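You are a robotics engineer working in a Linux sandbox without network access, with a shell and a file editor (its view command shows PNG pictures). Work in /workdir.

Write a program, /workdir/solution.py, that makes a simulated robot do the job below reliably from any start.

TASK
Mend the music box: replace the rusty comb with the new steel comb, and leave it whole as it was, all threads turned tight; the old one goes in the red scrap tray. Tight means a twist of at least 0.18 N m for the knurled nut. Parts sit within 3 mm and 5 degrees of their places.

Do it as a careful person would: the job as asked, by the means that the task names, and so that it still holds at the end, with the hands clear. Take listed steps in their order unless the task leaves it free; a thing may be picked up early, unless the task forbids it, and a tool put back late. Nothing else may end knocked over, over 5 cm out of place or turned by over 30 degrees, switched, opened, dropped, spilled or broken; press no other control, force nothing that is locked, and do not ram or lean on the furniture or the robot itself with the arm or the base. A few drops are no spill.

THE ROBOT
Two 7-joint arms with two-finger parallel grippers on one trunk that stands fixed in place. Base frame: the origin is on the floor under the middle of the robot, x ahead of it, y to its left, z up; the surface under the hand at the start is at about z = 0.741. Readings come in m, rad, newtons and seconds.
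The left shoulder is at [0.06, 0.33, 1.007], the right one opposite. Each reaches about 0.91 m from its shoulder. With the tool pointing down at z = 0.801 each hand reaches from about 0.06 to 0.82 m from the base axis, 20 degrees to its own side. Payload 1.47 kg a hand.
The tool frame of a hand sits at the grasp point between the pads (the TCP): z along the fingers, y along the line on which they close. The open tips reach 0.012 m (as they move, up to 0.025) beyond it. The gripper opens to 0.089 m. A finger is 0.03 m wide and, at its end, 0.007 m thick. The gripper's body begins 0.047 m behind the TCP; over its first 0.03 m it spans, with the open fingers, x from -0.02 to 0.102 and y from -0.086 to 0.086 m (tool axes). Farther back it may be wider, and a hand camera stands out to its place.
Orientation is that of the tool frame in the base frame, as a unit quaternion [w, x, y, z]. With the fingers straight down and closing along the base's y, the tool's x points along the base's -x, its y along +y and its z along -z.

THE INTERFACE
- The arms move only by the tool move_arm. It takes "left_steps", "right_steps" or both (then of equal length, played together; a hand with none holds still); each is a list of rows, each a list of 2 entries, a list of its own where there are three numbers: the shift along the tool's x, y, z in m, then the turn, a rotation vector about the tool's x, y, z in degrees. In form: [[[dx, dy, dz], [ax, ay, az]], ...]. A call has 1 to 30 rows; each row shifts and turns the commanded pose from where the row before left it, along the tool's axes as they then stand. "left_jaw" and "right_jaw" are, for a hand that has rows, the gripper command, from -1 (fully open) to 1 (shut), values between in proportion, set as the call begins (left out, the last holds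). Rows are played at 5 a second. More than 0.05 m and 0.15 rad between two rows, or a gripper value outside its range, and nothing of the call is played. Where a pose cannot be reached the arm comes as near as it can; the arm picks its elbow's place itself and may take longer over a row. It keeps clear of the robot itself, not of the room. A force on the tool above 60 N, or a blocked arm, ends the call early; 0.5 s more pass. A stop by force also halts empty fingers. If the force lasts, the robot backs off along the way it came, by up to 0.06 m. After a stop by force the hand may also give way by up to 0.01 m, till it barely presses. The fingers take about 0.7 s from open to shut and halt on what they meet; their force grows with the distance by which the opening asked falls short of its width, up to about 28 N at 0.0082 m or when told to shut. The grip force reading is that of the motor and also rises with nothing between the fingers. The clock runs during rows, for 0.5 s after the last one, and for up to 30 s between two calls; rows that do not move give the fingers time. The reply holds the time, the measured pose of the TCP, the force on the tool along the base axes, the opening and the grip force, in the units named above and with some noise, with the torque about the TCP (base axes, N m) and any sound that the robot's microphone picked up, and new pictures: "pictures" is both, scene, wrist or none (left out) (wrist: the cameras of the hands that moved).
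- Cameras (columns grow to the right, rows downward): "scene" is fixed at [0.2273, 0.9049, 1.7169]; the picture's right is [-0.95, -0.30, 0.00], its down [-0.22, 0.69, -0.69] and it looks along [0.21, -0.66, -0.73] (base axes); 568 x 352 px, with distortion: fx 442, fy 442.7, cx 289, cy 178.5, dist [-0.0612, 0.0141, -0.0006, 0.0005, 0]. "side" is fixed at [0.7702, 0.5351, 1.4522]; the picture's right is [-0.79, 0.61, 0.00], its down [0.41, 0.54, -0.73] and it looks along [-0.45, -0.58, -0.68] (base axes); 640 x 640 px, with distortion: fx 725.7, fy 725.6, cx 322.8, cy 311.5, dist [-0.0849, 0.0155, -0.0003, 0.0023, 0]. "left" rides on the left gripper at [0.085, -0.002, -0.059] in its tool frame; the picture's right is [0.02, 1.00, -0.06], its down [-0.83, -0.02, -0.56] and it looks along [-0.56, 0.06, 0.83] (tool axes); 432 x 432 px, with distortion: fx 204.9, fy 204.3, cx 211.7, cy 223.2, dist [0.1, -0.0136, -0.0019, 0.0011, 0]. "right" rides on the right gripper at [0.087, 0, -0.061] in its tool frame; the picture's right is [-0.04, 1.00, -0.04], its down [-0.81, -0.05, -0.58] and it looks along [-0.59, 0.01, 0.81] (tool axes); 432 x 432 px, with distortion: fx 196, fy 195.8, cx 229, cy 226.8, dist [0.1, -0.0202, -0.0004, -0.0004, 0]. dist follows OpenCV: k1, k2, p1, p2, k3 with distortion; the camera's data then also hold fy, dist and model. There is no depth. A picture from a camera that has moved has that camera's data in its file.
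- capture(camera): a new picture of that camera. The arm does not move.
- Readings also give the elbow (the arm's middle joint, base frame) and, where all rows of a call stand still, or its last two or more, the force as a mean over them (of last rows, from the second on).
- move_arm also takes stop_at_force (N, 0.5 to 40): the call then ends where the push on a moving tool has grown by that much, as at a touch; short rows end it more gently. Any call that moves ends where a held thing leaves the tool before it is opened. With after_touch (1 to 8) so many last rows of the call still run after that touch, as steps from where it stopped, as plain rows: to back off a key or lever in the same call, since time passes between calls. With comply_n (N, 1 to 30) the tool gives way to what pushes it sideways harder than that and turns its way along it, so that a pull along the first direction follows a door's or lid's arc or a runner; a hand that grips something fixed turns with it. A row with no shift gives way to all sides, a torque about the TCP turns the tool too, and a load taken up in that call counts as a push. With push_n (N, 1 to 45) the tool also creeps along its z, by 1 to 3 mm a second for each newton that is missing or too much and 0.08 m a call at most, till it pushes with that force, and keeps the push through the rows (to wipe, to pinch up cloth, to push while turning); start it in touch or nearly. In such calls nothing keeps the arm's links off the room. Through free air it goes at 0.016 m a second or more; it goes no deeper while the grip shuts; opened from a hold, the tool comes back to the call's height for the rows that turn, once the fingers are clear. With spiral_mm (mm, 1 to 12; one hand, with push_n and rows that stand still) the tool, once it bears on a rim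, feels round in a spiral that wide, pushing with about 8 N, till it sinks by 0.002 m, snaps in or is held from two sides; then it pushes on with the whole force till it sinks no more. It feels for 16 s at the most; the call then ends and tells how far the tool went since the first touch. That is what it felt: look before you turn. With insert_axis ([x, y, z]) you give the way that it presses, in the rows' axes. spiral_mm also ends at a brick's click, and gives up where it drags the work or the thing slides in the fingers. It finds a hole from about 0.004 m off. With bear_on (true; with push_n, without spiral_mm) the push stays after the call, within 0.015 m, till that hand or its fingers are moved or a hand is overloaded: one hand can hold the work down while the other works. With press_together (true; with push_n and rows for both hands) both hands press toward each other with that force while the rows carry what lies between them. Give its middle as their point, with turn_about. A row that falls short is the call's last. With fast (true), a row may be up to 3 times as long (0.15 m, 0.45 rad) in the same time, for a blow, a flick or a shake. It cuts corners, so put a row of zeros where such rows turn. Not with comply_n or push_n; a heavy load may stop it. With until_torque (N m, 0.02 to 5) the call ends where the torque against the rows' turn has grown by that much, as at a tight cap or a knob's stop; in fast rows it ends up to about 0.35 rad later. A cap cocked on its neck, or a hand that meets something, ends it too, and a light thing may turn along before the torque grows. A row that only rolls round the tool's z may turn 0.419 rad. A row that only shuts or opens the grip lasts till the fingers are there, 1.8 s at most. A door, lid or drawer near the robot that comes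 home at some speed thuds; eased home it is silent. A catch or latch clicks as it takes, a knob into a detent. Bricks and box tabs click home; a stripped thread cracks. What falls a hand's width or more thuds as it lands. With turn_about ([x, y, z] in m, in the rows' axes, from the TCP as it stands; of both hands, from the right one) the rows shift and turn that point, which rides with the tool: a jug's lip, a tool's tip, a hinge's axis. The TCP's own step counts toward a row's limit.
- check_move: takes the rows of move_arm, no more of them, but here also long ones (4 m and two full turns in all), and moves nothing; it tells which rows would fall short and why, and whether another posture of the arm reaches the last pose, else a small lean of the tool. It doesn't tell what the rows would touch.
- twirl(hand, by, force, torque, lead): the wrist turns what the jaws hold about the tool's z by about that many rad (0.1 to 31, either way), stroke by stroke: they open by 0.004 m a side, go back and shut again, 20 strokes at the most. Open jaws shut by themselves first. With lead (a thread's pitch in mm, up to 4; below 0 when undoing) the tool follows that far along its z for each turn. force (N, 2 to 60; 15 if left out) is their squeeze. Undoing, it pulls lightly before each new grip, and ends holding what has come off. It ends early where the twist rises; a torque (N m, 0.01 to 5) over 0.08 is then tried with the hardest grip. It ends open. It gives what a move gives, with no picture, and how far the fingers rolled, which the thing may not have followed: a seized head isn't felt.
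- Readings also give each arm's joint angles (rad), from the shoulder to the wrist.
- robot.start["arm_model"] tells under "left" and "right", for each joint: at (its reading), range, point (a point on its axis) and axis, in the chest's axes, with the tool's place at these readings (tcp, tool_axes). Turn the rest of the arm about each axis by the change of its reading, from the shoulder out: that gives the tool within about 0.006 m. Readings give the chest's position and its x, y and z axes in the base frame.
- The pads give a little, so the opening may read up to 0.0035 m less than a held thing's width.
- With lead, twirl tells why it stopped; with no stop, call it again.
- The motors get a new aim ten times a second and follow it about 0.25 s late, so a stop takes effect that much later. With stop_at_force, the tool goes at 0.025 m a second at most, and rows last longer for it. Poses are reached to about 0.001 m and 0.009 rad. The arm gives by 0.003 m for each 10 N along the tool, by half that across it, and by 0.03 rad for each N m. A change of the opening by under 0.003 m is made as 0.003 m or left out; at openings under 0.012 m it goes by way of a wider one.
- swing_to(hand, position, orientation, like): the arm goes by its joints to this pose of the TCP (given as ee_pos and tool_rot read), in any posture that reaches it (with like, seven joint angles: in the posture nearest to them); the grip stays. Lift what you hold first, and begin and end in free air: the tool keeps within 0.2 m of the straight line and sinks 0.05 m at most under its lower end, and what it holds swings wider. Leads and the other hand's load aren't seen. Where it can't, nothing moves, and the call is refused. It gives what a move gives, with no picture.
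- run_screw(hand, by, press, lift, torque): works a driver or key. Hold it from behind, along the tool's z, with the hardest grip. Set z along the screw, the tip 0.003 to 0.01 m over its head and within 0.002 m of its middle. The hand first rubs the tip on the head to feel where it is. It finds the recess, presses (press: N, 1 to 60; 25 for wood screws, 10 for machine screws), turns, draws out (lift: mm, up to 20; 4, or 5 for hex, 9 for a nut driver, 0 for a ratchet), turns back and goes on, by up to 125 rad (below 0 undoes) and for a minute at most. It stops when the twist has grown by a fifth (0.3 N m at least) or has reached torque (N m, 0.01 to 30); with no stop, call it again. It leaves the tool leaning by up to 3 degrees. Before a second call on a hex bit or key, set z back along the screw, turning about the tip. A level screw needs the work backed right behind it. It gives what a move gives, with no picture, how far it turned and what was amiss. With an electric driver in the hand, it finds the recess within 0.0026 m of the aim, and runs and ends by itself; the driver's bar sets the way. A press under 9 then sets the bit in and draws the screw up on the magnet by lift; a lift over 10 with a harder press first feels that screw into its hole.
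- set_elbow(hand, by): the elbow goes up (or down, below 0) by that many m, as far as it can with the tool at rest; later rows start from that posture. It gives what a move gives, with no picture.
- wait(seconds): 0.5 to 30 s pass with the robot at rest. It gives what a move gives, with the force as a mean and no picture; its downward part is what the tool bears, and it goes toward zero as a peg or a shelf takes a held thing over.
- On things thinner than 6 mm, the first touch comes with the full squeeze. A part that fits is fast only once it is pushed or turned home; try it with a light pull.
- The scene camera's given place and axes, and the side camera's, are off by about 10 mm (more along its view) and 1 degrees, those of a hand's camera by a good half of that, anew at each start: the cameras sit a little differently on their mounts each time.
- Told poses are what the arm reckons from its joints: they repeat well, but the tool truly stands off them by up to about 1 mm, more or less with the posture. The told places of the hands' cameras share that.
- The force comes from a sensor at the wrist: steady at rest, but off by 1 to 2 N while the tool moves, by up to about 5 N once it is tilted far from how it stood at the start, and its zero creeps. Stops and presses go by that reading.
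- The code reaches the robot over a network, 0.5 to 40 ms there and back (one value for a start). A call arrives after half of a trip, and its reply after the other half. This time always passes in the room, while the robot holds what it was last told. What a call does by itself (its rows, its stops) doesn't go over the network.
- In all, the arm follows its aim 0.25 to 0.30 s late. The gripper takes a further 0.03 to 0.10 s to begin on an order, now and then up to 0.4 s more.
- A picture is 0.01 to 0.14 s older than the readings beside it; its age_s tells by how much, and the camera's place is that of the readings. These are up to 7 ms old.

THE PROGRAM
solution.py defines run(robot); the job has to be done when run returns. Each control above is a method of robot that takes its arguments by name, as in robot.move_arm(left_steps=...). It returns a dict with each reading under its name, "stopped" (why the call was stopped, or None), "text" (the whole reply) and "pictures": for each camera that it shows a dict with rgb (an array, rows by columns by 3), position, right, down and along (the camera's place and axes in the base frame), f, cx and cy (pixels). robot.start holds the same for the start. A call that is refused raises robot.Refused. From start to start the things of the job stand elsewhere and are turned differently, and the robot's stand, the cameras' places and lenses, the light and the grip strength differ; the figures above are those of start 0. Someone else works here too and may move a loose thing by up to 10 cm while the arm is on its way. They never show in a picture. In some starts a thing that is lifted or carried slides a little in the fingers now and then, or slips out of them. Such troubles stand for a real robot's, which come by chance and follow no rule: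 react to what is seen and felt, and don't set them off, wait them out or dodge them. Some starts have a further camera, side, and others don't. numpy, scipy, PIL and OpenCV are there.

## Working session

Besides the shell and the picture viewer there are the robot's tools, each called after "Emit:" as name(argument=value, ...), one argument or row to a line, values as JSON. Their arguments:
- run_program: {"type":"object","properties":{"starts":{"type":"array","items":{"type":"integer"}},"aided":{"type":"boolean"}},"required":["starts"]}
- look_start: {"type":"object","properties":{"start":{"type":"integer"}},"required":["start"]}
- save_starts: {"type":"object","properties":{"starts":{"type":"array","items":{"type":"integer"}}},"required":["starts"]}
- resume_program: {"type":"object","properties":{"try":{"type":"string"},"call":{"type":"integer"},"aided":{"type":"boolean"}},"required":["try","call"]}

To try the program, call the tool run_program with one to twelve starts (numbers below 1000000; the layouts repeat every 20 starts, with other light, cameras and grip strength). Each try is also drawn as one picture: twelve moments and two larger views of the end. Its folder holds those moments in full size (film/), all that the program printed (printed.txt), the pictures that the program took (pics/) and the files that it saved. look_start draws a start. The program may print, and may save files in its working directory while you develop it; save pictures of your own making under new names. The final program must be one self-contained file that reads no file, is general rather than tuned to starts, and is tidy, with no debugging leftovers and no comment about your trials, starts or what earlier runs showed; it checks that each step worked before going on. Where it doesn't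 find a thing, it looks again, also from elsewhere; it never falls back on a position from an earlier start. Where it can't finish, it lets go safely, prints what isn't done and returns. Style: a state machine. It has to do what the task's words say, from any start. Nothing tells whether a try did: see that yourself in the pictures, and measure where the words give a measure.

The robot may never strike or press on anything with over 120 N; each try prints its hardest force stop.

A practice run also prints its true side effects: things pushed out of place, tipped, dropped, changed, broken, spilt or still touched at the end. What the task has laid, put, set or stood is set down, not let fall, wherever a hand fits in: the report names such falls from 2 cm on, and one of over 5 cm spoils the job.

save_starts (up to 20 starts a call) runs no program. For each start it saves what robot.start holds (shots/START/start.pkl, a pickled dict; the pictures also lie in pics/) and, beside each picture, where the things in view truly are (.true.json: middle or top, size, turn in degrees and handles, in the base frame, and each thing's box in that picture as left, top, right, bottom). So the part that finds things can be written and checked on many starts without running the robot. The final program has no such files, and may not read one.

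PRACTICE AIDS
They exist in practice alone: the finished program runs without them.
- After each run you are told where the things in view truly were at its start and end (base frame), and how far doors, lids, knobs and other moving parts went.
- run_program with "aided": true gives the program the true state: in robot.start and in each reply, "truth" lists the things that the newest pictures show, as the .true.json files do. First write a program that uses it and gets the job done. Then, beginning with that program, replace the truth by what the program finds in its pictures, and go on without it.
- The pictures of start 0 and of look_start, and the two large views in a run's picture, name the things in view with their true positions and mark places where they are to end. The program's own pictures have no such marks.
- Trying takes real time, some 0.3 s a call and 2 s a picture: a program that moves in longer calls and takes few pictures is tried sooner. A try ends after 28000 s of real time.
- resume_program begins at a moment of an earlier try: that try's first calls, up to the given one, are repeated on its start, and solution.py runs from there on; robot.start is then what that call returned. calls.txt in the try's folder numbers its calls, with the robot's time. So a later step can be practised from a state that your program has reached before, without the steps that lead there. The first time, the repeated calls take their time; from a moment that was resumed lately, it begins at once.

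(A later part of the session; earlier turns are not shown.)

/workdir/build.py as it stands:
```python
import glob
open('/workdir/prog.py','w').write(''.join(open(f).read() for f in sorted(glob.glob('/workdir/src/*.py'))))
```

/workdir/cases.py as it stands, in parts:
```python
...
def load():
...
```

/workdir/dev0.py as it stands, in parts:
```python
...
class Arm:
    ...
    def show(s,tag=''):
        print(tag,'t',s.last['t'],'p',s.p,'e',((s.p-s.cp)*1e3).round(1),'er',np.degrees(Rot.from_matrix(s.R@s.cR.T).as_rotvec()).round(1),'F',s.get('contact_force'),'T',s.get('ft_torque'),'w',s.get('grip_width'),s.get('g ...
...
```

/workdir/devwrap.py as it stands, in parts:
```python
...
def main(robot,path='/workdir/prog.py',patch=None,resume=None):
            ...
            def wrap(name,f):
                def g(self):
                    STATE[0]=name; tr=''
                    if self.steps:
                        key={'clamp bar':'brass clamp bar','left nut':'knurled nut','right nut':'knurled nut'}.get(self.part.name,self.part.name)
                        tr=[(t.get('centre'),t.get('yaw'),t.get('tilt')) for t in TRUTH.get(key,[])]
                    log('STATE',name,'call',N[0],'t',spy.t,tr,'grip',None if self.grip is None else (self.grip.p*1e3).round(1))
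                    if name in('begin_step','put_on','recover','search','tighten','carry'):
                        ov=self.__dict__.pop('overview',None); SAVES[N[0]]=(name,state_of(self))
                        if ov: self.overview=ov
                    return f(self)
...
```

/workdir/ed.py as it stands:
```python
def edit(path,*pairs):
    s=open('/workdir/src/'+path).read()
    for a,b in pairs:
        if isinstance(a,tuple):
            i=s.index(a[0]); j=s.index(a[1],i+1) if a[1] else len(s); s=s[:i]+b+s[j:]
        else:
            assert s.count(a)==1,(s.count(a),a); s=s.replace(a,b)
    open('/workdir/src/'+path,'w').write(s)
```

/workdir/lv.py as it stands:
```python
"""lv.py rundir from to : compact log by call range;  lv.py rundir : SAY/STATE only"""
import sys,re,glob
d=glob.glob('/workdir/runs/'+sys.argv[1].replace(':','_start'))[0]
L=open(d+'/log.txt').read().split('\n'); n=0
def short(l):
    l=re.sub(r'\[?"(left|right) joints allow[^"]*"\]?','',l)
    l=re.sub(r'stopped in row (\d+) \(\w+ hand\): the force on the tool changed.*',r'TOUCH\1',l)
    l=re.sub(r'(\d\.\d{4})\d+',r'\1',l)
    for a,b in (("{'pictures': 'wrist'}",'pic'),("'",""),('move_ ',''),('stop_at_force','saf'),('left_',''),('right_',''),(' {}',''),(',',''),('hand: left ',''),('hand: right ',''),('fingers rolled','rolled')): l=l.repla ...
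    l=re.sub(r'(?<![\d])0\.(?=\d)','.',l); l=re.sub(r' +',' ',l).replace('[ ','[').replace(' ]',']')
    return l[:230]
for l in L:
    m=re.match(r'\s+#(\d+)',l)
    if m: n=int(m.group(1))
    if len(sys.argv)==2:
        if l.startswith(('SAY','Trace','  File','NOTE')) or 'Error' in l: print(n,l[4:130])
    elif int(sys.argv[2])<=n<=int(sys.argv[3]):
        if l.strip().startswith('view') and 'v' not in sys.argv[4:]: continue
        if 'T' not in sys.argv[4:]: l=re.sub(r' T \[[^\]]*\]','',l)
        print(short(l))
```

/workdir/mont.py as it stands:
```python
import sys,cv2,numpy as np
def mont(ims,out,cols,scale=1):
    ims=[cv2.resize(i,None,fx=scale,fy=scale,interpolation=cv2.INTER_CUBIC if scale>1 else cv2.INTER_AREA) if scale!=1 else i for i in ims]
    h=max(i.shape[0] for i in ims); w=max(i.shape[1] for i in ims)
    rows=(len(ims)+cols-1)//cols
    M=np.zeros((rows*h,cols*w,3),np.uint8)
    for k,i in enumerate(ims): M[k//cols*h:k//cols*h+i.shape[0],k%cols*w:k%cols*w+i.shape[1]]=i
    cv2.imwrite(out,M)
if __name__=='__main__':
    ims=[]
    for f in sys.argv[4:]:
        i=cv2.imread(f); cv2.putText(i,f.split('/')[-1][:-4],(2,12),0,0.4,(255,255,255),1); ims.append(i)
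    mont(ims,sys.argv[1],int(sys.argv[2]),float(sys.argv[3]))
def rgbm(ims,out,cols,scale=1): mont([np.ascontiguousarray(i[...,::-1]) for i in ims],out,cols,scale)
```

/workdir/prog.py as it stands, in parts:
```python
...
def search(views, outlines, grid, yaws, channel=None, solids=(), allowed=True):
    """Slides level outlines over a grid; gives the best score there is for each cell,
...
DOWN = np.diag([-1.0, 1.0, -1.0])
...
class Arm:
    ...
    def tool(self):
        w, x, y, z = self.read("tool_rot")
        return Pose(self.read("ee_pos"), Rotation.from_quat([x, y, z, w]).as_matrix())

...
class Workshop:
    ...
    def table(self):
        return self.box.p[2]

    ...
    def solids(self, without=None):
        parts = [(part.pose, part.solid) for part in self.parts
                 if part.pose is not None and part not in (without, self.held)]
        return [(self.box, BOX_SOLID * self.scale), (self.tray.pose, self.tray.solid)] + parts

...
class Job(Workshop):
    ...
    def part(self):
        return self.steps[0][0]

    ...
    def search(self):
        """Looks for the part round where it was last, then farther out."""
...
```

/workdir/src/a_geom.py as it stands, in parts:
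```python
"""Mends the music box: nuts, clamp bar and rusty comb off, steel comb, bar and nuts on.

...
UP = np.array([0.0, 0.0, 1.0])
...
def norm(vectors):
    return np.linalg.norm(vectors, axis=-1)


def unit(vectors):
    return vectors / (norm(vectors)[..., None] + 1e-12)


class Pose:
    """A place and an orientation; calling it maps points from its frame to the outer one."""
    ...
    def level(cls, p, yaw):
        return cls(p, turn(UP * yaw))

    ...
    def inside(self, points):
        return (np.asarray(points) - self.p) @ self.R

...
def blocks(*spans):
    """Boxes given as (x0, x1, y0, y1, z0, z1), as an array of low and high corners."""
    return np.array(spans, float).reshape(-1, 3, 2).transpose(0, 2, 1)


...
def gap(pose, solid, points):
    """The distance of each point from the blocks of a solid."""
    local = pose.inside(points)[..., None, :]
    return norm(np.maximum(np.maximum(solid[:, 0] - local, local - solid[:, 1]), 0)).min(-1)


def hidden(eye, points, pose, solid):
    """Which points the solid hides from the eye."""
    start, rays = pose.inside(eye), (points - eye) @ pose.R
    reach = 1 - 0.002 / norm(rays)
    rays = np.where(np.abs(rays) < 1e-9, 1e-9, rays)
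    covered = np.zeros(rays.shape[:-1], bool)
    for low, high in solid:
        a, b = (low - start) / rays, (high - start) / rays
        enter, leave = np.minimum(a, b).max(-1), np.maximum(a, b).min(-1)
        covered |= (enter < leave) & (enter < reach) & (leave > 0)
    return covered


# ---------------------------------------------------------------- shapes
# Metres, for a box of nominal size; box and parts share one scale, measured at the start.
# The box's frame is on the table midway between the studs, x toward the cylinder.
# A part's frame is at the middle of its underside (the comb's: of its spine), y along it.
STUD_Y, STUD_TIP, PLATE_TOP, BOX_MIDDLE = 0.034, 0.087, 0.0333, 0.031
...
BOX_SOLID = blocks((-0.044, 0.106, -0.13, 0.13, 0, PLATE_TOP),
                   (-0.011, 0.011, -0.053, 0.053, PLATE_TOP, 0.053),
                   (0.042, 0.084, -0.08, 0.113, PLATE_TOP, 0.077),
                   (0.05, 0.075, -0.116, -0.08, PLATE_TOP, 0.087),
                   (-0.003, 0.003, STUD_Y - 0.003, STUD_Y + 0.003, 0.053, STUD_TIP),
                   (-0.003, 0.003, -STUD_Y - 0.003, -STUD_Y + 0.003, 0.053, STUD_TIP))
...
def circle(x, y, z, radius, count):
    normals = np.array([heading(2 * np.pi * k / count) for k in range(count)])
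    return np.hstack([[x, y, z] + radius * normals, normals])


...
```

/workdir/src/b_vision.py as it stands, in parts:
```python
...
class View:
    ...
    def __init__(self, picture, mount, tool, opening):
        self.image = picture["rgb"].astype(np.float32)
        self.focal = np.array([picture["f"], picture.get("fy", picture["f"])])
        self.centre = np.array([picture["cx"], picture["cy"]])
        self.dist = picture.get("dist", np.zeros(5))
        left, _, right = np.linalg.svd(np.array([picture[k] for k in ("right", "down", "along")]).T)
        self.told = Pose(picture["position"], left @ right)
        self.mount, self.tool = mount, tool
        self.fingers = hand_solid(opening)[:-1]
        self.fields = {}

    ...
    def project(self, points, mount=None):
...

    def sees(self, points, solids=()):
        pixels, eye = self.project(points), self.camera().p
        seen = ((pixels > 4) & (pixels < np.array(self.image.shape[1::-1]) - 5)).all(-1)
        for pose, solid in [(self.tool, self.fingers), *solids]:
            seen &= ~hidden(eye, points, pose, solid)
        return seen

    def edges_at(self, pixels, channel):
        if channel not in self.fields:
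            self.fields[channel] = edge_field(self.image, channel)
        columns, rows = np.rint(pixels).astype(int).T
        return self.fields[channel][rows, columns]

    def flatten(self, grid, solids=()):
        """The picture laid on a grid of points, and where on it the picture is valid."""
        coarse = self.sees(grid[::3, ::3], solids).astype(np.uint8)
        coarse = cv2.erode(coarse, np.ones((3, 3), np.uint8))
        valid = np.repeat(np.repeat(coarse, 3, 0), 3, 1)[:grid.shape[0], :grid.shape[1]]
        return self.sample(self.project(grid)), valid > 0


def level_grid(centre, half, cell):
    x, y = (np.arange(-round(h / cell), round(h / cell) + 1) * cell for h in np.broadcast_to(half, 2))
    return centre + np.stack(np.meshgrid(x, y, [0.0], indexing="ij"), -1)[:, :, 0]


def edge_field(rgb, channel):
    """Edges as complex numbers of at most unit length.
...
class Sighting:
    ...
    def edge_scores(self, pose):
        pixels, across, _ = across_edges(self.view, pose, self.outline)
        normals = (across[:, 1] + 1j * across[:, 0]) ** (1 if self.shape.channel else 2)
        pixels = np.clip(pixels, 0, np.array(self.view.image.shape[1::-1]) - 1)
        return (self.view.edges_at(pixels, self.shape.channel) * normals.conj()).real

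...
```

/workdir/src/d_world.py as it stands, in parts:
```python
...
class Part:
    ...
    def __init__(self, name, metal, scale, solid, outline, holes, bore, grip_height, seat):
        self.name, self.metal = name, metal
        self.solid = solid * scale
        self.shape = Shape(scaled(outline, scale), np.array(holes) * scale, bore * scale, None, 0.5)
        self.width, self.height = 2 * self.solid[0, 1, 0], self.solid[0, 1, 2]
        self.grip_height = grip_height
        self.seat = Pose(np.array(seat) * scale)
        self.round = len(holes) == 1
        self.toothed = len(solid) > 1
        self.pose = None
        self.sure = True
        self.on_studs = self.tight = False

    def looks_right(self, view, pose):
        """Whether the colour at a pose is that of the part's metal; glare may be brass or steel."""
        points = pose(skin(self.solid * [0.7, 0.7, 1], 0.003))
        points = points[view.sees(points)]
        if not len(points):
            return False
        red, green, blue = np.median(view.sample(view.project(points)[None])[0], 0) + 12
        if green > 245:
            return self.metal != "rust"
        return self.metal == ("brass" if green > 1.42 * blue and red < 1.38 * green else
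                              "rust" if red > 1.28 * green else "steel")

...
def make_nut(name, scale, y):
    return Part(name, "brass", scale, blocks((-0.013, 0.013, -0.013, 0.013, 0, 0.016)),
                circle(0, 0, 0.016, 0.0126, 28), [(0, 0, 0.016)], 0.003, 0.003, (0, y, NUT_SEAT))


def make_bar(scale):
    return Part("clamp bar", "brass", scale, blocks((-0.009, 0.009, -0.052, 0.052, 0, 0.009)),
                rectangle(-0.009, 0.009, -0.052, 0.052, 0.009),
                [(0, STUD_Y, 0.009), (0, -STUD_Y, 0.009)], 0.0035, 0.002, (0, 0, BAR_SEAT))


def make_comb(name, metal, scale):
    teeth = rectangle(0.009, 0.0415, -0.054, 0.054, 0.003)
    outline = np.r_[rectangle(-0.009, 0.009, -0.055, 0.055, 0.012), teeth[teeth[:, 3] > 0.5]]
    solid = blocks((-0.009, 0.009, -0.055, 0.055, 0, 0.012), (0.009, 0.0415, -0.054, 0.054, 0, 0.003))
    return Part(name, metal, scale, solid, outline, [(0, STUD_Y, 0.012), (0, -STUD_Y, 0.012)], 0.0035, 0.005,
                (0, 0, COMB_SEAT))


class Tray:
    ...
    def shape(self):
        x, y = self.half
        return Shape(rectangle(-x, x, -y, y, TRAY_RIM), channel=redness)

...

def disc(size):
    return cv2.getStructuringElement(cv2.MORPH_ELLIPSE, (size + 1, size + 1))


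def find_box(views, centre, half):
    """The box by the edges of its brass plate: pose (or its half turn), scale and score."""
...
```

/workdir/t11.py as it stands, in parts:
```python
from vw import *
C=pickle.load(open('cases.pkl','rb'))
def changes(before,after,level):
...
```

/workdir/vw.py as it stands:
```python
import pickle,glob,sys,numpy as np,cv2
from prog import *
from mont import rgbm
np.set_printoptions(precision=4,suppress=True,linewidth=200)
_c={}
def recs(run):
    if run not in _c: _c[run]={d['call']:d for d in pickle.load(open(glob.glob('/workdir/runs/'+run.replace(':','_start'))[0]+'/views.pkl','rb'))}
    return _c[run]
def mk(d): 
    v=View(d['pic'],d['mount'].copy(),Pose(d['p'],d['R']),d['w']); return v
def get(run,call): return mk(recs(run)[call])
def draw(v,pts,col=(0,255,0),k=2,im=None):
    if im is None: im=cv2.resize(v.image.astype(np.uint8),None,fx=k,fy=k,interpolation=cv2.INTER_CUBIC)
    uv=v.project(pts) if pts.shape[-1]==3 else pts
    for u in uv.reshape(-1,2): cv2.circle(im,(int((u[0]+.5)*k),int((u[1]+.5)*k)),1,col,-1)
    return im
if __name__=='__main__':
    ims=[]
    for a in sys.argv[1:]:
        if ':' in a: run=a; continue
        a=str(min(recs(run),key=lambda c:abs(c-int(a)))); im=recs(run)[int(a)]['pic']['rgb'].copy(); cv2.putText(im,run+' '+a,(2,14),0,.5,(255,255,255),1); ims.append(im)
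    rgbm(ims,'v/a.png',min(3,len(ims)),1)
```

View /workdir/v/a.png

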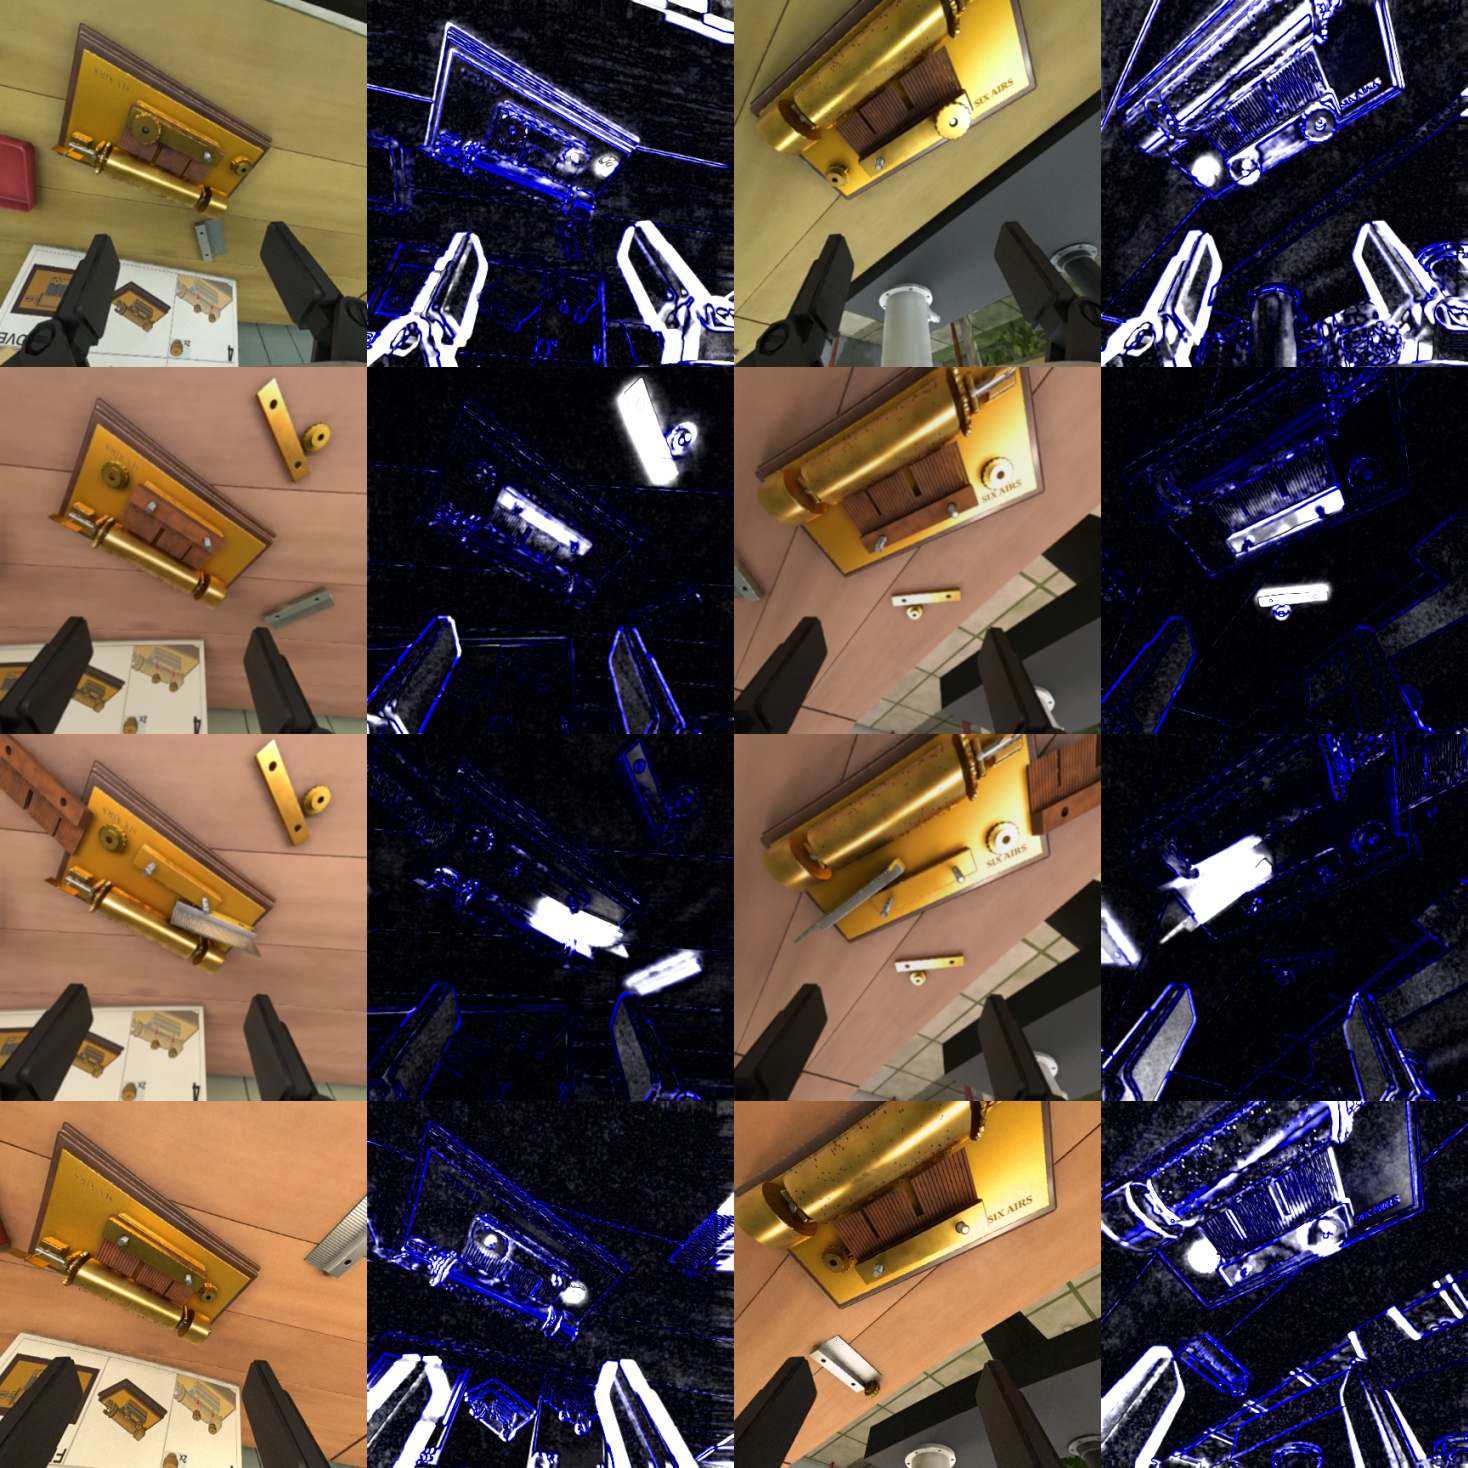

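```bash
cd /workdir && cat > slips.py <<'E'
import glob,re,sys
for f in sorted(glob.glob('runs/'+(sys.argv[1] if len(sys.argv)>1 else '')+'*/log.txt')):
    step=state=''
    for l in open(f):
        if l.startswith('SAY') and ':' not in l: step=l[4:].strip()
        if l.startswith('STATE'): state=l.split()[1]
        if l.strip().startswith('#') and 'left the tool' in l: print(f[5:-8],l.split()[0],step,'|',state,re.search(r' p (\[[^\]]*\])',l)[1])
E
python3 slips.py; grep -h "real" runs/012*/log.txt | cut -c1-40; python3 lv.py 012:17 143 152
```

```text
011_start22 #192 steel comb onto the studs | carry [0.5365, -0.0441, 0.874]
011_start23 #42 left nut aside | carry [0.3549, 0.035, 0.7885]
011_start23 #102 clamp bar aside | carry [0.4103, 0.0731, 0.8556]
011_start25 #144 steel comb onto the studs | carry [0.4542, 0.1419, 0.8092]
012_start17 #150 left nut aside | carry [0.5172, 0.1983, 0.8195]
012_start4 #103 left nut aside | lift [0.3681, 0.0373, 0.8585]
012_start5 #150 left nut aside | carry [0.4421, 0.1963, 0.7931]
NOTE drop steel comb [0.5172, 0.1983, 0.
NOTE drop clamp bar [0.3681, 0.0373, 0.8
NOTE drop steel comb [0.4421, 0.1963, 0.
 #143 548.9 l n1 p [.4195 .2524 .8168] F [.0 .0 .2] w .0329 j [.4 -.1 -.2 .1] 
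 #144 549.6 l n1 p [.42 .2514 .8154] F [.0 -.1 .4] w .0329 j [.4 -.1 -.2 .1] 
 #145 552.6 l n12 {saf: 5} p [.4199 .2516 .7713] F [.2 .1 .4] w .0329 j [.4 .1 -.2 .1] 
 #146 554.1 l n4 {jaw: 1.0} p [.4198 .2517 .7714] F [-.03 .16 .93] w .0189 j [.4 .1 -.2 .1] 
 #147 554.8 l n1 pic p [.4199 .2517 .7714] F [-.16 .2 1.09] w .0189 j [.4 .1 -.2 .1] 
 fit [147] n89 h2 [.4197 .2523 .7416] yaw -98.8 tilt .0 d [-.2 .3 .4] e .87 h 1.00
 fit [147] n89 h2 [.4198 .2522 .7416] yaw -98.8 tilt .0 d [-.1 .2 .1] e .87 h 1.00
STATE lift call 147 t 554.8 [([.418 .235 .748] 172.0 0)] grip [.5 .2 29.8]
 #148 556.4 l n5 {saf: 12} p [.42 .2521 .7829] F [.3 .0 -1.8] w .0189 j [.4 0. -.2 .1] 
STATE carry call 148 t 556.4 [([.418 .235 .748] 172.0 0)] grip [.5 .2 29.8]
 #149 557.1 l n1 pic p [.4201 .2522 .7831] F [.17 .09 -1.85] w .0189 j [.4 0. -.2 .1] 
 fit [149] n89 h2 [.4201 .2526 .7535] yaw -98.8 tilt .0 d [.1 -.1 .2] e .83 h 1.00
 fit [149] n89 h2 [.42 .2527 .7534] yaw -98.8 tilt .0 d [0. -.1 -0.] e .82 h 1.00
 #150 561.3 l n30 p [.5172 .1983 .8195] F [.0 .2 .4] w .0 j [.5 .2 -.2 .5] stopped in row 19 (left hand): the held thing left the tool; the commanded pose is now the measured one 
SAY carry: stopped in row 19 (left hand): the held thing left the tool; the commanded pose is now the measured one
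STATE recover call 150 t 561.3 [([.418 .235 .748] 172.0 0)] grip [.4 .2 29.7]
NOTE drop steel comb [.5172 .1983 .8195] real
 #151 562.4 l n3 p [.5173 .1983 .8594] F [.0 .2 .4] w .0 j [.5 .2 -.2 .5] 
 #152 569.0 l n30 {jaw: -1.0} p [.547 .0118 .9872] F [.0 .1 .3] w .0888 j [.4 .4 .2 -2.] 
```

```bash
cd /workdir && cat > src/b_vision2.py <<'E'


# ---------------------------------------------------------------- finding a part in any pose

class Body:
    """The surface of a prism with holes, for telling how it shows from any side.

    facets holds a point and a normal as long as its area; ridges a point, a direction
    and the normals of the two faces that meet there.
    """

    def __init__(self, ring, axis, holes, bore, spacing=0.008):
        def steps(span):
            count = int(np.ceil(norm(span) / spacing))
            return (np.arange(count)[:, None] + 0.5) / count * span

        sides = np.roll(ring, -1, 0) - ring
        normals, along, hub = unit(np.cross(sides, axis)), unit(axis), ring.mean(0)
        facets, ridges = [], []
        for start, side, normal, last in zip(ring, sides, normals, np.roll(normals, 1, 0)):
            points = (start + steps(side)[:, None] + steps(axis)).reshape(-1, 3)
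            facets += [(point, normal * norm(side) * norm(axis) / len(points)) for point in points]
            ridges += [(point, along, normal, last) for point in start + steps(axis)]
            for end, outward in ((0, -along), (axis, along)):
                ridges += [(point, unit(side), normal, outward) for point in start + end + steps(side)]
                area = np.cross(start - hub, side) @ along / 4
                facets += [(end + hub + k * (start + side / 2 - hub), outward * area) for k in (0.5, 0.87)]
        for x, y, top in holes:
            for z, outward in ((0, -UP), (top, UP)):
                ridges += [(row[:3], np.cross(UP, row[3:]), outward, outward) for row in circle(x, y, z, bore, 8)]
        self.facets, self.ridges = np.array(facets), np.array(ridges)
        self.middle = (ring.min(0) + ring.max(0) + axis) / 2
        self.facets[:, 0] -= self.middle
        self.ridges[:, 0] -= self.middle


class Change:
    """Where a view differs from an earlier one from its place, or else from the bare table.

    Nothing is told where the unknown solids show; the standing ones hide what is behind them.
    """

    def __init__(self, view, earlier, level, standing, unknown):
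        self.view = view
        if earlier is None:
            before = np.float32(cv2.medianBlur(view.image.astype(np.uint8), 201))
        else:
            marks = level_grid(np.r_[view.tool.p[:2], level], 0.1, 0.1).reshape(-1, 3)
            shift = cv2.findHomography(earlier.project(marks), view.project(marks))[0]
            before = cv2.warpPerspective(earlier.image, shift, view.size, borderMode=cv2.BORDER_REPLICATE)
        before, now = (np.sqrt(cv2.GaussianBlur(image, (0, 0), 0.8) + 10) for image in (before, view.image))
        before *= np.median(now / before)
        differs = norm(np.maximum(np.maximum(cv2.erode(before, None) - now, now - cv2.dilate(before, None)), 0))
        self.evidence = np.clip(4 * differs / np.maximum(cv2.dilate(differs, disc(6)), 1.2) - 2, -0.7, 1)
        self.evidence[view.depth(unknown) < np.inf] = 0
        self.depth = view.depth([(view.tool, grown(view.fingers, 0.004)), *standing])

    def look_up(self, points):
        """The rows and columns of points, whether they are in sight, and the ways to the camera."""
        pixels = self.view.project(points)
        columns, rows = (np.clip(np.rint(pixels[..., k]), 0, self.view.size[k] - 1).astype(int) for k in (0, 1))
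        back = self.view.camera().p - points
        distance = norm(back)
        seen = (distance < self.depth[rows, columns] + 0.008) & self.view.frames(pixels)
        return pixels, (rows, columns), seen, back / distance[..., None]

    def scores(self, facets, ridges):
        """For many poses of a body: the changed area that it covers, and how well its ridges show."""
        _, at, seen, back = self.look_up(facets[:, :, 0])
        area = (np.maximum((facets[:, :, 1] * back).sum(-1), 0) * seen * self.evidence[at]).sum(1)
        pixels, at, seen, back = self.look_up(ridges[:, :, 0])
        facing = ((ridges[:, :, 2:] * back[:, :, None]).sum(-1) > 0).sum(-1)
        along = unit(self.view.project(ridges[:, :, 0] + 0.001 * ridges[:, :, 1]) - pixels)
        agreement = (self.view.edges(None)[at] * (along[..., 0] + 1j * along[..., 1]) ** 2).real
        return area, ((agreement - 0.1) * seen * (facing > 0)).sum(1)


class Hunt:
    """The pose of a body that best explains the changes, bred from random poses round the seeds.

    cover and edges say how well its silhouette and its ridges are borne out.
    """

    def __init__(self, body, changes, seeds, sunk):
        self.body, self.changes, self.sunk = body, changes, sunk
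        self.random = np.random.default_rng(0)
        places = self.random.choice(seeds, 4000) + self.random.normal(0, 0.003, (4000, 3))
        angles = self.random.uniform(-1, 1, (4000, 3)) * [np.pi, 0.6, np.pi]
        turns = Rotation.from_euler("ZXY", angles).as_matrix()
        best = np.argsort(-self.rate(places, turns)[0])[:24]
        place, spin = self.breed(places[best], turns[best], 0.012, 0.0015)
        flips = Rotation.from_euler("ZY", [(z, y) for z in (0, 180) for y in range(0, 360, 30)], degrees=True)
        place, spin = self.breed(np.tile(place, (len(flips), 1)), spin @ flips.as_matrix(), 0.005, 0.0006)
        place, spin = self.breed(np.tile(place, (4, 1)), np.tile(spin, (4, 1, 1)), 0.0015, 0.0002)
        self.pose = Pose(place - spin @ body.middle, spin)
        _, (self.cover,), (self.edges,) = self.rate(place[None], spin[None])

    def rate(self, places, turns):
        facets, ridges = (np.einsum("nij,mkj->nmki", turns, rows, optimize=True)
                          for rows in (self.body.facets, self.body.ridges))
        for rows in (facets, ridges):
            rows[:, :, 0] += places[:, None]
        area, agreement = np.mean([change.scores(facets, ridges) for change in self.changes], 0)
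        cover = 4 * area / norm(self.body.facets[:, 1]).sum()
        edges = 1.5 * agreement / len(self.body.ridges)
        return cover + 2 * edges - 5 * self.sunk(ridges[:, ::3, 0]).mean(1), cover, edges

    def breed(self, places, turns, widest, finest, litter=20):
        """Improves each pose by ever smaller random steps; gives the best of all."""
        points = self.body.ridges[:, 0]
        lever = np.sqrt(((points ** 2).sum(1)[:, None] - points ** 2).max(0))
        family = np.arange(len(places)) * litter
        for spread in np.geomspace(widest, finest, 16):
            steps = self.random.normal(0, spread, (len(family) * litter, 6))
            steps *= self.random.random(steps.shape) < 0.5
            steps[family] = 0
            places, turns = np.repeat(places, litter, 0), np.repeat(turns, litter, 0)
            places = places + np.einsum("nij,nj->ni", turns, steps[:, :3])
            turns = turns @ Rotation.from_rotvec(steps[:, 3:] / lever).as_matrix()
            scores = self.rate(places, turns)[0]
            best = family + scores.reshape(-1, litter).argmax(1)
            places, turns, scores = places[best], turns[best], scores[best]
        return places[scores.argmax()], turns[scores.argmax()]


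def changed_places(changes, centre, half, sunk):
    """The points in space at which most views have changed."""
    points = (level_grid(centre, half, 0.005)[:, :, None] + np.arange(0.005, 0.11, 0.01)[:, None] * UP).reshape(-1, 3)
    votes = 0
    for change in changes:
        _, at, seen, _ = change.look_up(points)
        votes = votes + seen * cv2.blur(change.evidence, (5, 5))[at]
    votes = np.where(sunk(points), -np.inf, votes)
    return points[votes >= votes.max() - 0.3 * abs(votes.max())]
E
python3 - <<'E'
from ed import edit
edit('a_geom.py',(("def hidden(eye","\n\n# ---------------------------------------------------------------- shapes"),'''def grown(solid, by):
    return solid + [[-by], [by]]


def first_hit(eye, rays, pose, solid):
    """How far rays from the eye go, in their own lengths, till they meet the solid."""
    start, rays = pose.inside(eye), rays @ pose.R
    rays = np.where(np.abs(rays) < 1e-9, 1e-9, rays)
    hit = np.full(rays.shape[:-1], np.inf)
    for low, high in solid:
        a, b = (low - start) / rays, (high - start) / rays
        enter, leave = np.minimum(a, b).max(-1), np.maximum(a, b).min(-1)
        hit = np.where((enter < leave) & (leave > 0), np.minimum(hit, enter), hit)
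    return hit
'''))
edit('b_vision.py',("        self.focal =","        self.size = self.image.shape[1::-1]\n        self.focal ="),
(("    def sees(self","    def flatten"),'''    def frames(self, pixels):
        return ((pixels > 4) & (pixels < np.array(self.size) - 5)).all(-1)

    def sees(self, points, solids=()):
        seen, eye = self.frames(self.project(points)), self.camera().p
        for pose, solid in [(self.tool, self.fingers), *solids]:
            seen &= first_hit(eye, points - eye, pose, solid) > 1 - 0.002 / norm(points - eye)
        return seen

    def depth(self, solids):
        """For each pixel, the distance to the nearest of the solids."""
        pixels = np.dstack(np.meshgrid(*(np.arange(0.5, n, 2) for n in self.size)))
        flat = cv2.undistortPoints(((pixels - self.centre) / self.focal / (1 + self.mount[6])).reshape(-1, 1, 2),
                                   np.eye(3), np.array(self.dist, float)).reshape(pixels.shape)
        camera = self.camera()
        rays = unit(np.dstack([flat, np.ones(flat.shape[:2])])) @ camera.R.T
        hits = [first_hit(camera.p, rays, pose, solid) for pose, solid in solids]
        return cv2.resize(np.min([np.full(flat.shape[:2], np.inf), *hits], 0), self.size,
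                          interpolation=cv2.INTER_NEAREST)

    def edges(self, channel):
        if channel not in self.fields:
            self.fields[channel] = edge_field(self.image, channel)
        return self.fields[channel]

'''),
("""        pixels = np.clip(pixels, 0, np.array(self.view.image.shape[1::-1]) - 1)
        return (self.view.edges_at(pixels, self.shape.channel) * normals.conj()).real""",
"""        columns, rows = np.rint(np.clip(pixels, 0, np.array(self.view.size) - 1)).astype(int).T
        return (self.view.edges(self.shape.channel)[rows, columns] * normals.conj()).real"""),
("def level_grid(","def disc(size):\n    return cv2.getStructuringElement(cv2.MORPH_ELLIPSE, (size + 1, size + 1))\n\n\ndef level_grid("))
edit('d_world.py',("""def disc(size):
    return cv2.getStructuringElement(cv2.MORPH_ELLIPSE, (size + 1, size + 1))


""",""),
("        self.pose = None\n","        self.body = Body(*self.prism(), self.shape.holes, self.shape.bore)\n        self.pose = None\n"),
("    def looks_right(",'''    def prism(self):
        """The part as a profile and the line along which that is drawn out."""
        if self.round:
            return circle(0, 0, 0, self.width / 2, 16)[:, :3], UP * self.height
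        (back, end, _), (front, _, top) = self.solid[0]
        tips, _, thin = self.solid[-1, 1]
        profile = [(back, 0), (back, top), (front, top)] + [(front, thin), (tips, thin)] * self.toothed + [(tips, 0)]
        return np.array([(x, end, z) for x, z in profile]), np.array([0, -2 * end, 0])

    def looks_right('''))
E
python3 build.py; ls src; cat > t12.py <<'E'
from vw import *
import time
C=pickle.load(open('cases.pkl','rb'))
def parts(s): return {p.name:p for p in [make_nut('left nut',s,STUD_Y),make_nut('right nut',s,-STUD_Y),make_bar(s),make_comb('rusty comb','rust',s),make_comb('steel comb','steel',s)]}
def one(k):
    c=C[k]; box=Pose.level(*c['box'][:2]); s=c['box'][2]; P=parts(s); names=list(P); part=P[c['name']]; i=names.index(c['name'])
    standing=[(box,BOX_SOLID*s)]+[(box@P[n].seat,P[n].solid) for n in names[i+1:4]]
    if i<4: unknown=[(box@part.seat,grown(part.solid,0.002))]
    else:
        g=[r for r in recs('012:%d'%c['start']).values() if r['held']=='steel comb'][0]
        unknown=[(Pose(np.r_[g['p'][:2],box.p[2]],g['R']@DOWN),blocks((-.065,.065,-.05,.05,0,.015)))]
    t=time.time()
    ch=[Change(mk(a),mk(dict(b,mount=a['mount'])),box.p[2]+0.03,standing,unknown) for a,b in zip(c['views'][1:],c['prev'][1:])]
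    def sunk(p): return (p[...,2]<box.p[2]-0.002)|(gap(box,grown(BOX_SOLID[:2]*s,-0.004),p)==0)
    seeds=changed_places(ch,box.p,0.35,sunk); t1=time.time()
    h=Hunt(part.body,ch,seeds,sunk)
    mid=h.pose(part.body.middle)
    key={'clamp bar':'brass clamp bar','left nut':'knurled nut','right nut':'knurled nut'}.get(c['name'],c['name'])
    T=[x for x in c['views'][0]['truth'] or [] if x['name']==key]; T=min(T,key=lambda x:norm(x['centre']-mid)) if T else None
    print(k,c['name'][:7],'%.0f+%.0fs'%(t1-t,time.time()-t1),len(seeds),(box.inside(mid)*1e3).round(),'tilt %.0f c %.2f e %.2f'%(np.degrees(h.pose.tilt),h.cover,h.edges),T and (((mid-T['centre'])*1e3).round().tolist(),T['tilt']),flush=True)
    ims=[]
    for x in (ch[1],ch[3]):
        v=x.view; r=part.body.ridges; pts=h.pose(r[:,0]+part.body.middle); vis=(((r[:,2:]@h.pose.R.T)*(v.camera().p-pts)[:,None]).sum(-1)>0).any(1)
        im=draw(v,pts[vis]); im=cv2.getRectSubPix(im,(230,230),tuple(map(float,np.clip(v.project(mid)*2,0,860)))); cv2.putText(im,str(k),(2,14),0,.5,(255,255,255),1); ims.append(im)
    return ims
if __name__=='__main__':
    from multiprocessing import Pool
    ks=list(map(int,sys.argv[1:])) or range(len(C))
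    with Pool(2) as p: R=p.map(one,ks,1)
    pickle.dump(dict(zip(ks,R)),open('v/ims.pkl','wb'))
    rgbm(sum(R,[]),'v/a.png',6,1)
E
OMP_NUM_THREADS=1 python3 t12.py 30 34 36 43 44 45
```

```text
a_geom.py
b_vision.py
b_vision2.py
c_arm.py
d_world.py
e_job.py
34 clamp b 1+4s 81 [-127.   51.    3.] tilt 179 c 1.02 e 0.81 ([-0.0, -0.0, -1.0], 0)
30 rusty c 1+7s 262 [-52. -18.  27.] tilt 54 c 0.30 e 0.65 ([1.0, -1.0, 2.0], 55)
43 right n 1+3s 14 [19. 80. 43.] tilt 164 c 0.36 e 0.26 ([1.0, -2.0, -3.0], 180)
36 steel c 1+7s 444 [16. 63. 62.] tilt 89 c 0.47 e 0.63 ([-0.0, -0.0, 1.0], 90)
44 clamp b 1+4s 136 [-113.    8.   10.] tilt 79 c 0.86 e 0.61 ([2.0, 0.0, 1.0], 90)
45 rusty c 1+7s 117 [ 36. -27.  53.] tilt 20 c 0.22 e 0.50 ([-0.0, -1.0, -1.0], 23)
```

View /workdir/v/a.png

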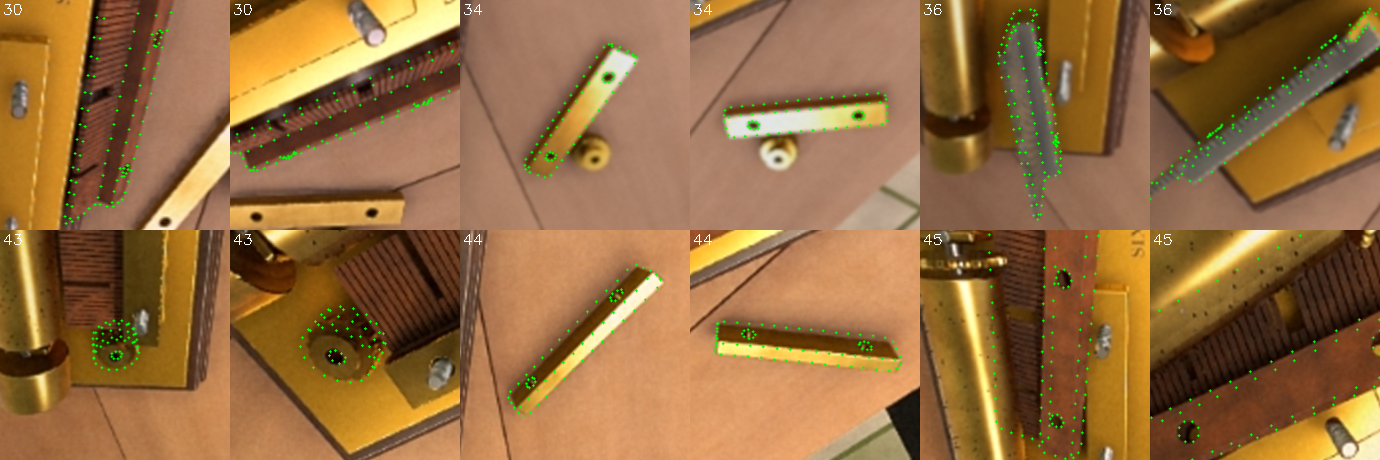

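```bash
cd /workdir; OMP_NUM_THREADS=1 python3 t12.py | sort -n; python3 - <<'E'
import pickle,sys
sys.path.insert(0,'/workdir')
from mont import *
d=pickle.load(open('/workdir/v/ims.pkl','rb'))
rgbm([d[k][0] for k in d],'/workdir/v/a.png',9,0.72)
E
```

```text
0 left nu 1+3s 12 [ 4. 91. 46.] tilt 135 c 0.17 e 0.25 ([-0.0, -5.0, 3.0], 180)
1 right n 1+3s 25 [-78. -68.  12.] tilt 129 c 0.54 e 0.33 None
2 clamp b 1+4s 75 [-64. 145.   4.] tilt 179 c 0.79 e 0.73 None
3 rusty c 1+7s 152 [  19. -159.   26.] tilt 21 c 0.35 e 0.40 None
4 steel c 1+7s 754 [-136.   23.    9.] tilt 10 c 1.18 e 0.62 None
5 left nu 1+3s 14 [-78.  35.  10.] tilt 155 c 0.64 e 0.41 None
6 right n 1+3s 11 [-92.  17.  10.] tilt 23 c 0.61 e 0.34 ([5.0, 0.0, 3.0], 180)
7 clamp b 1+4s 61 [-127.  -15.    4.] tilt 172 c 0.86 e 0.65 None
8 rusty c 1+6s 135 [ -58. -141.   19.] tilt 168 c 0.48 e 0.18 None
9 steel c 1+6s 348 [ 17. 153.  23.] tilt 20 c 0.62 e 0.65 None
10 left nu 1+3s 7 [ 1. 31. 70.] tilt 145 c 0.05 e 0.21 ([-2.0, 68.0, -18.0], 0)
11 right n 1+3s 28 [ 30. -30.  59.] tilt 101 c 0.33 e 0.24 None
12 clamp b 1+4s 91 [-26. 203.   5.] tilt 173 c 0.49 e 0.49 None
13 rusty c 1+7s 60 [  10. -186.   26.] tilt 164 c 0.24 e 0.16 None
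14 steel c 1+7s 496 [-148.    3.    7.] tilt 2 c 0.97 e 0.73 None
15 left nu 1+3s 12 [-57. -35.   9.] tilt 164 c 0.35 e 0.29 None
16 right n 1+3s 15 [-11. -79.  44.] tilt 10 c 0.37 e 0.38 None
17 clamp b 1+4s 11 [ 30. 395. 116.] tilt 97 c -0.02 e 0.15 None
18 rusty c 1+8s 1067 [-101.   -3.    8.] tilt 7 c 1.23 e 0.57 ([-1.0, -1.0, 2.0], 180)
19 steel c 1+8s 549 [-100.   61.   10.] tilt 13 c 1.01 e 0.86 ([-0.0, -1.0, -2.0], 14)
20 left nu 1+3s 22 [  6. 174.  10.] tilt 2 c 0.28 e 0.32 ([3.0, -1.0, 2.0], 0)
21 right n 1+4s 18 [-143.  -50.   12.] tilt 129 c 0.35 e 0.29 ([2.0, 6.0, 4.0], 180)
22 clamp b 1+4s 73 [ -64. -137.    4.] tilt 176 c 0.64 e 0.44 None
23 rusty c 1+8s 210 [ 17. -66.  63.] tilt 85 c 0.22 e 0.50 None
24 steel c 1+7s 43 [202.  31.  29.] tilt 129 c 0.05 e 0.22 None
25 left nu 1+4s 8 [-3. 41. 72.] tilt 128 c -0.01 e 0.22 ([2.0, 77.0, -15.0], 0)
26 right n 1+3s 13 [ -2. -13.  85.] tilt 172 c 0.20 e 0.38 ([-1.0, 0.0, -1.0], 0)
27 left nu 1+3s 7 [-21.  91.  44.] tilt 174 c 0.22 e 0.41 ([-0.0, 2.0, -3.0], 0)
28 right n 1+3s 43 [-142.   15.   12.] tilt 39 c 0.48 e 0.20 ([10.0, -9.0, -1.0], 90)
29 clamp b 1+4s 149 [-94.  26.   4.] tilt 3 c 1.17 e 0.78 ([-0.0, -1.0, -0.0], 0)
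30 rusty c 1+7s 262 [-52. -18.  27.] tilt 54 c 0.30 e 0.65 ([1.0, -1.0, 2.0], 55)
31 steel c 1+7s 564 [-62.  20.  22.] tilt 36 c 0.65 e 0.76 ([1.0, -0.0, -1.0], 36)
32 left nu 1+3s 11 [-135.   74.    9.] tilt 164 c 0.50 e 0.33 ([1.0, -3.0, 1.0], 180)
33 right n 1+3s 9 [  5. -80.  41.] tilt 11 c 0.46 e 0.36 ([1.0, -1.0, -2.0], 180)
34 clamp b 1+4s 81 [-127.   51.    3.] tilt 179 c 1.02 e 0.81 ([-0.0, -0.0, -1.0], 0)
35 rusty c 1+7s 156 [  13. -158.   25.] tilt 22 c 0.48 e 0.45 ([-0.0, -0.0, -0.0], 21)
36 steel c 1+7s 444 [16. 63. 62.] tilt 89 c 0.47 e 0.63 ([-0.0, -0.0, 1.0], 90)
37 left nu 1+3s 9 [  2. 165.  10.] tilt 164 c 0.20 e 0.28 None
38 right n 1+3s 12 [ 26. -86.  43.] tilt 13 c 0.50 e 0.37 None
39 clamp b 1+4s 127 [-112.  -38.    5.] tilt 4 c 1.11 e 0.71 None
40 rusty c 1+8s 63 [ 32. -28.  56.] tilt 122 c 0.19 e 0.54 None
41 steel c 1+8s 542 [-97.  66.   3.] tilt 162 c 1.23 e 0.65 None
42 left nu 1+3s 52 [-206.  193.   12.] tilt 139 c 0.26 e 0.19 ([5.0, -2.0, -1.0], 90)
43 right n 1+3s 14 [19. 80. 43.] tilt 164 c 0.36 e 0.26 ([1.0, -2.0, -3.0], 180)
44 clamp b 1+4s 136 [-113.    8.   10.] tilt 79 c 0.86 e 0.61 ([2.0, 0.0, 1.0], 90)
45 rusty c 1+8s 117 [ 36. -27.  53.] tilt 20 c 0.22 e 0.50 ([-0.0, -1.0, -1.0], 23)
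46 steel c 1+8s 564 [-42. 170.   4.] tilt 169 c 0.95 e 0.53 None
```

View /workdir/v/a.png

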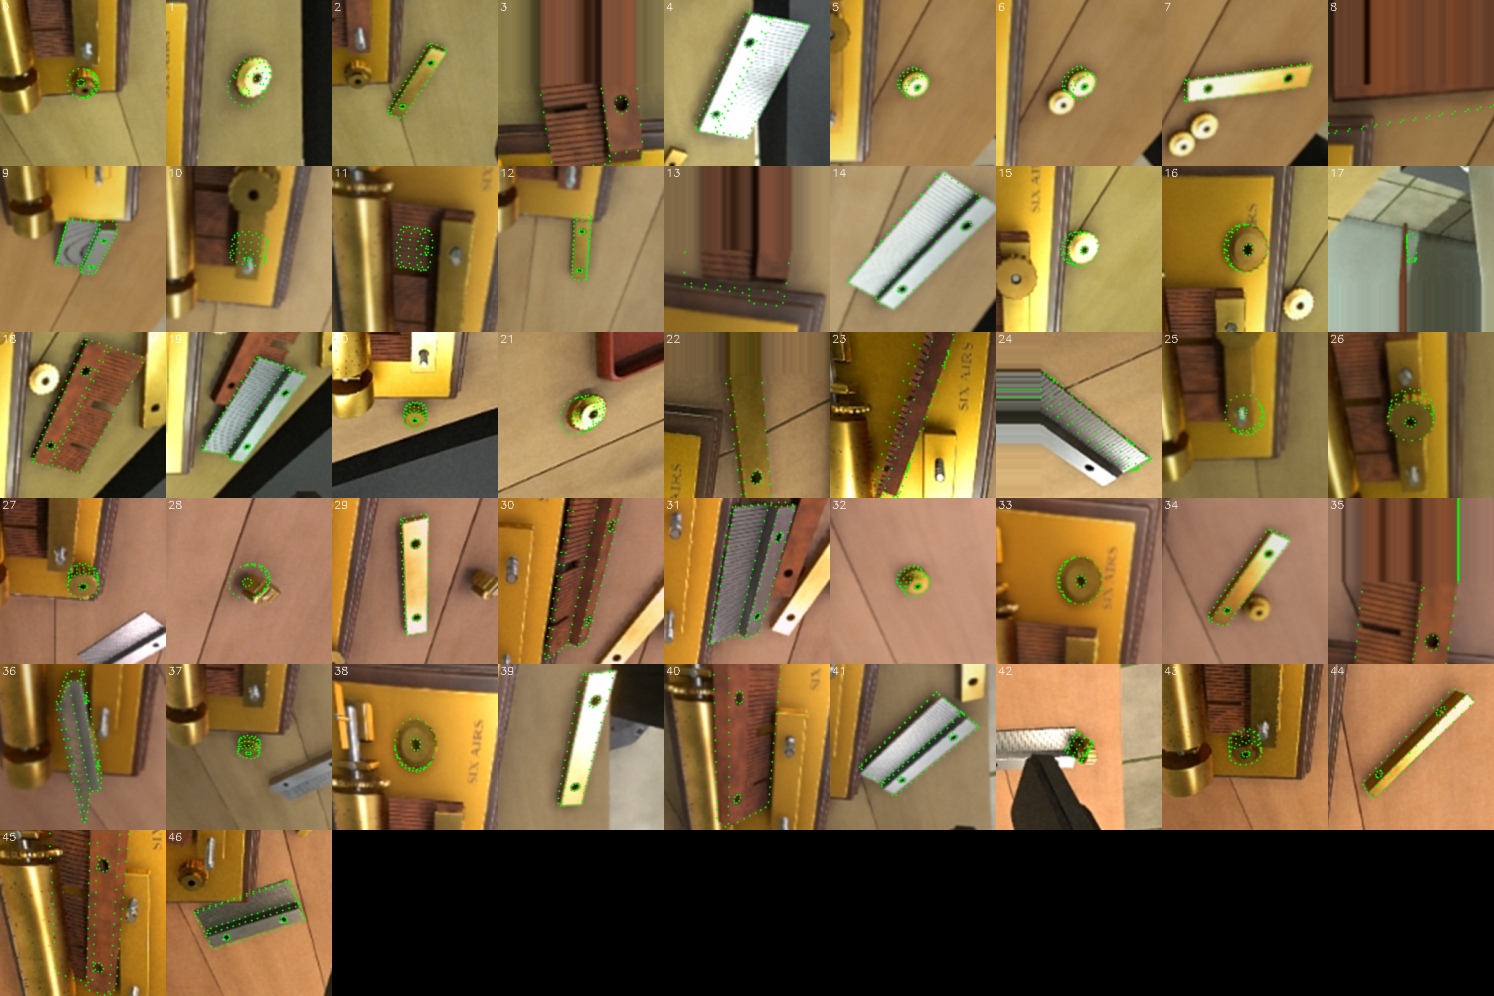

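```bash
cd /workdir && python3 - <<'E'
from vw import *
ims=[]
for run,p in (('012:9',[0.373,-0.007,0.749]),('012:17',[0.356,0.239,0.755]),('012:13',[0.443,0.057,0.775])):
    L=[]
    for c,d in recs(run).items():
        v=mk(d)
        if c>73 and v.sees(np.array([p]))[0]: L.append((norm(v.camera().p-p),c,v))
    L.sort(key=lambda x:x[0])
    for _,c,v in L[:12:2]:
        im=cv2.getRectSubPix(v.image.astype(np.uint8),(70,70),tuple(map(float,v.project(np.array(p))))); ims.append(im)
rgbm(ims,'v/a.png',6,3)
E
```

```text
(no output)
```

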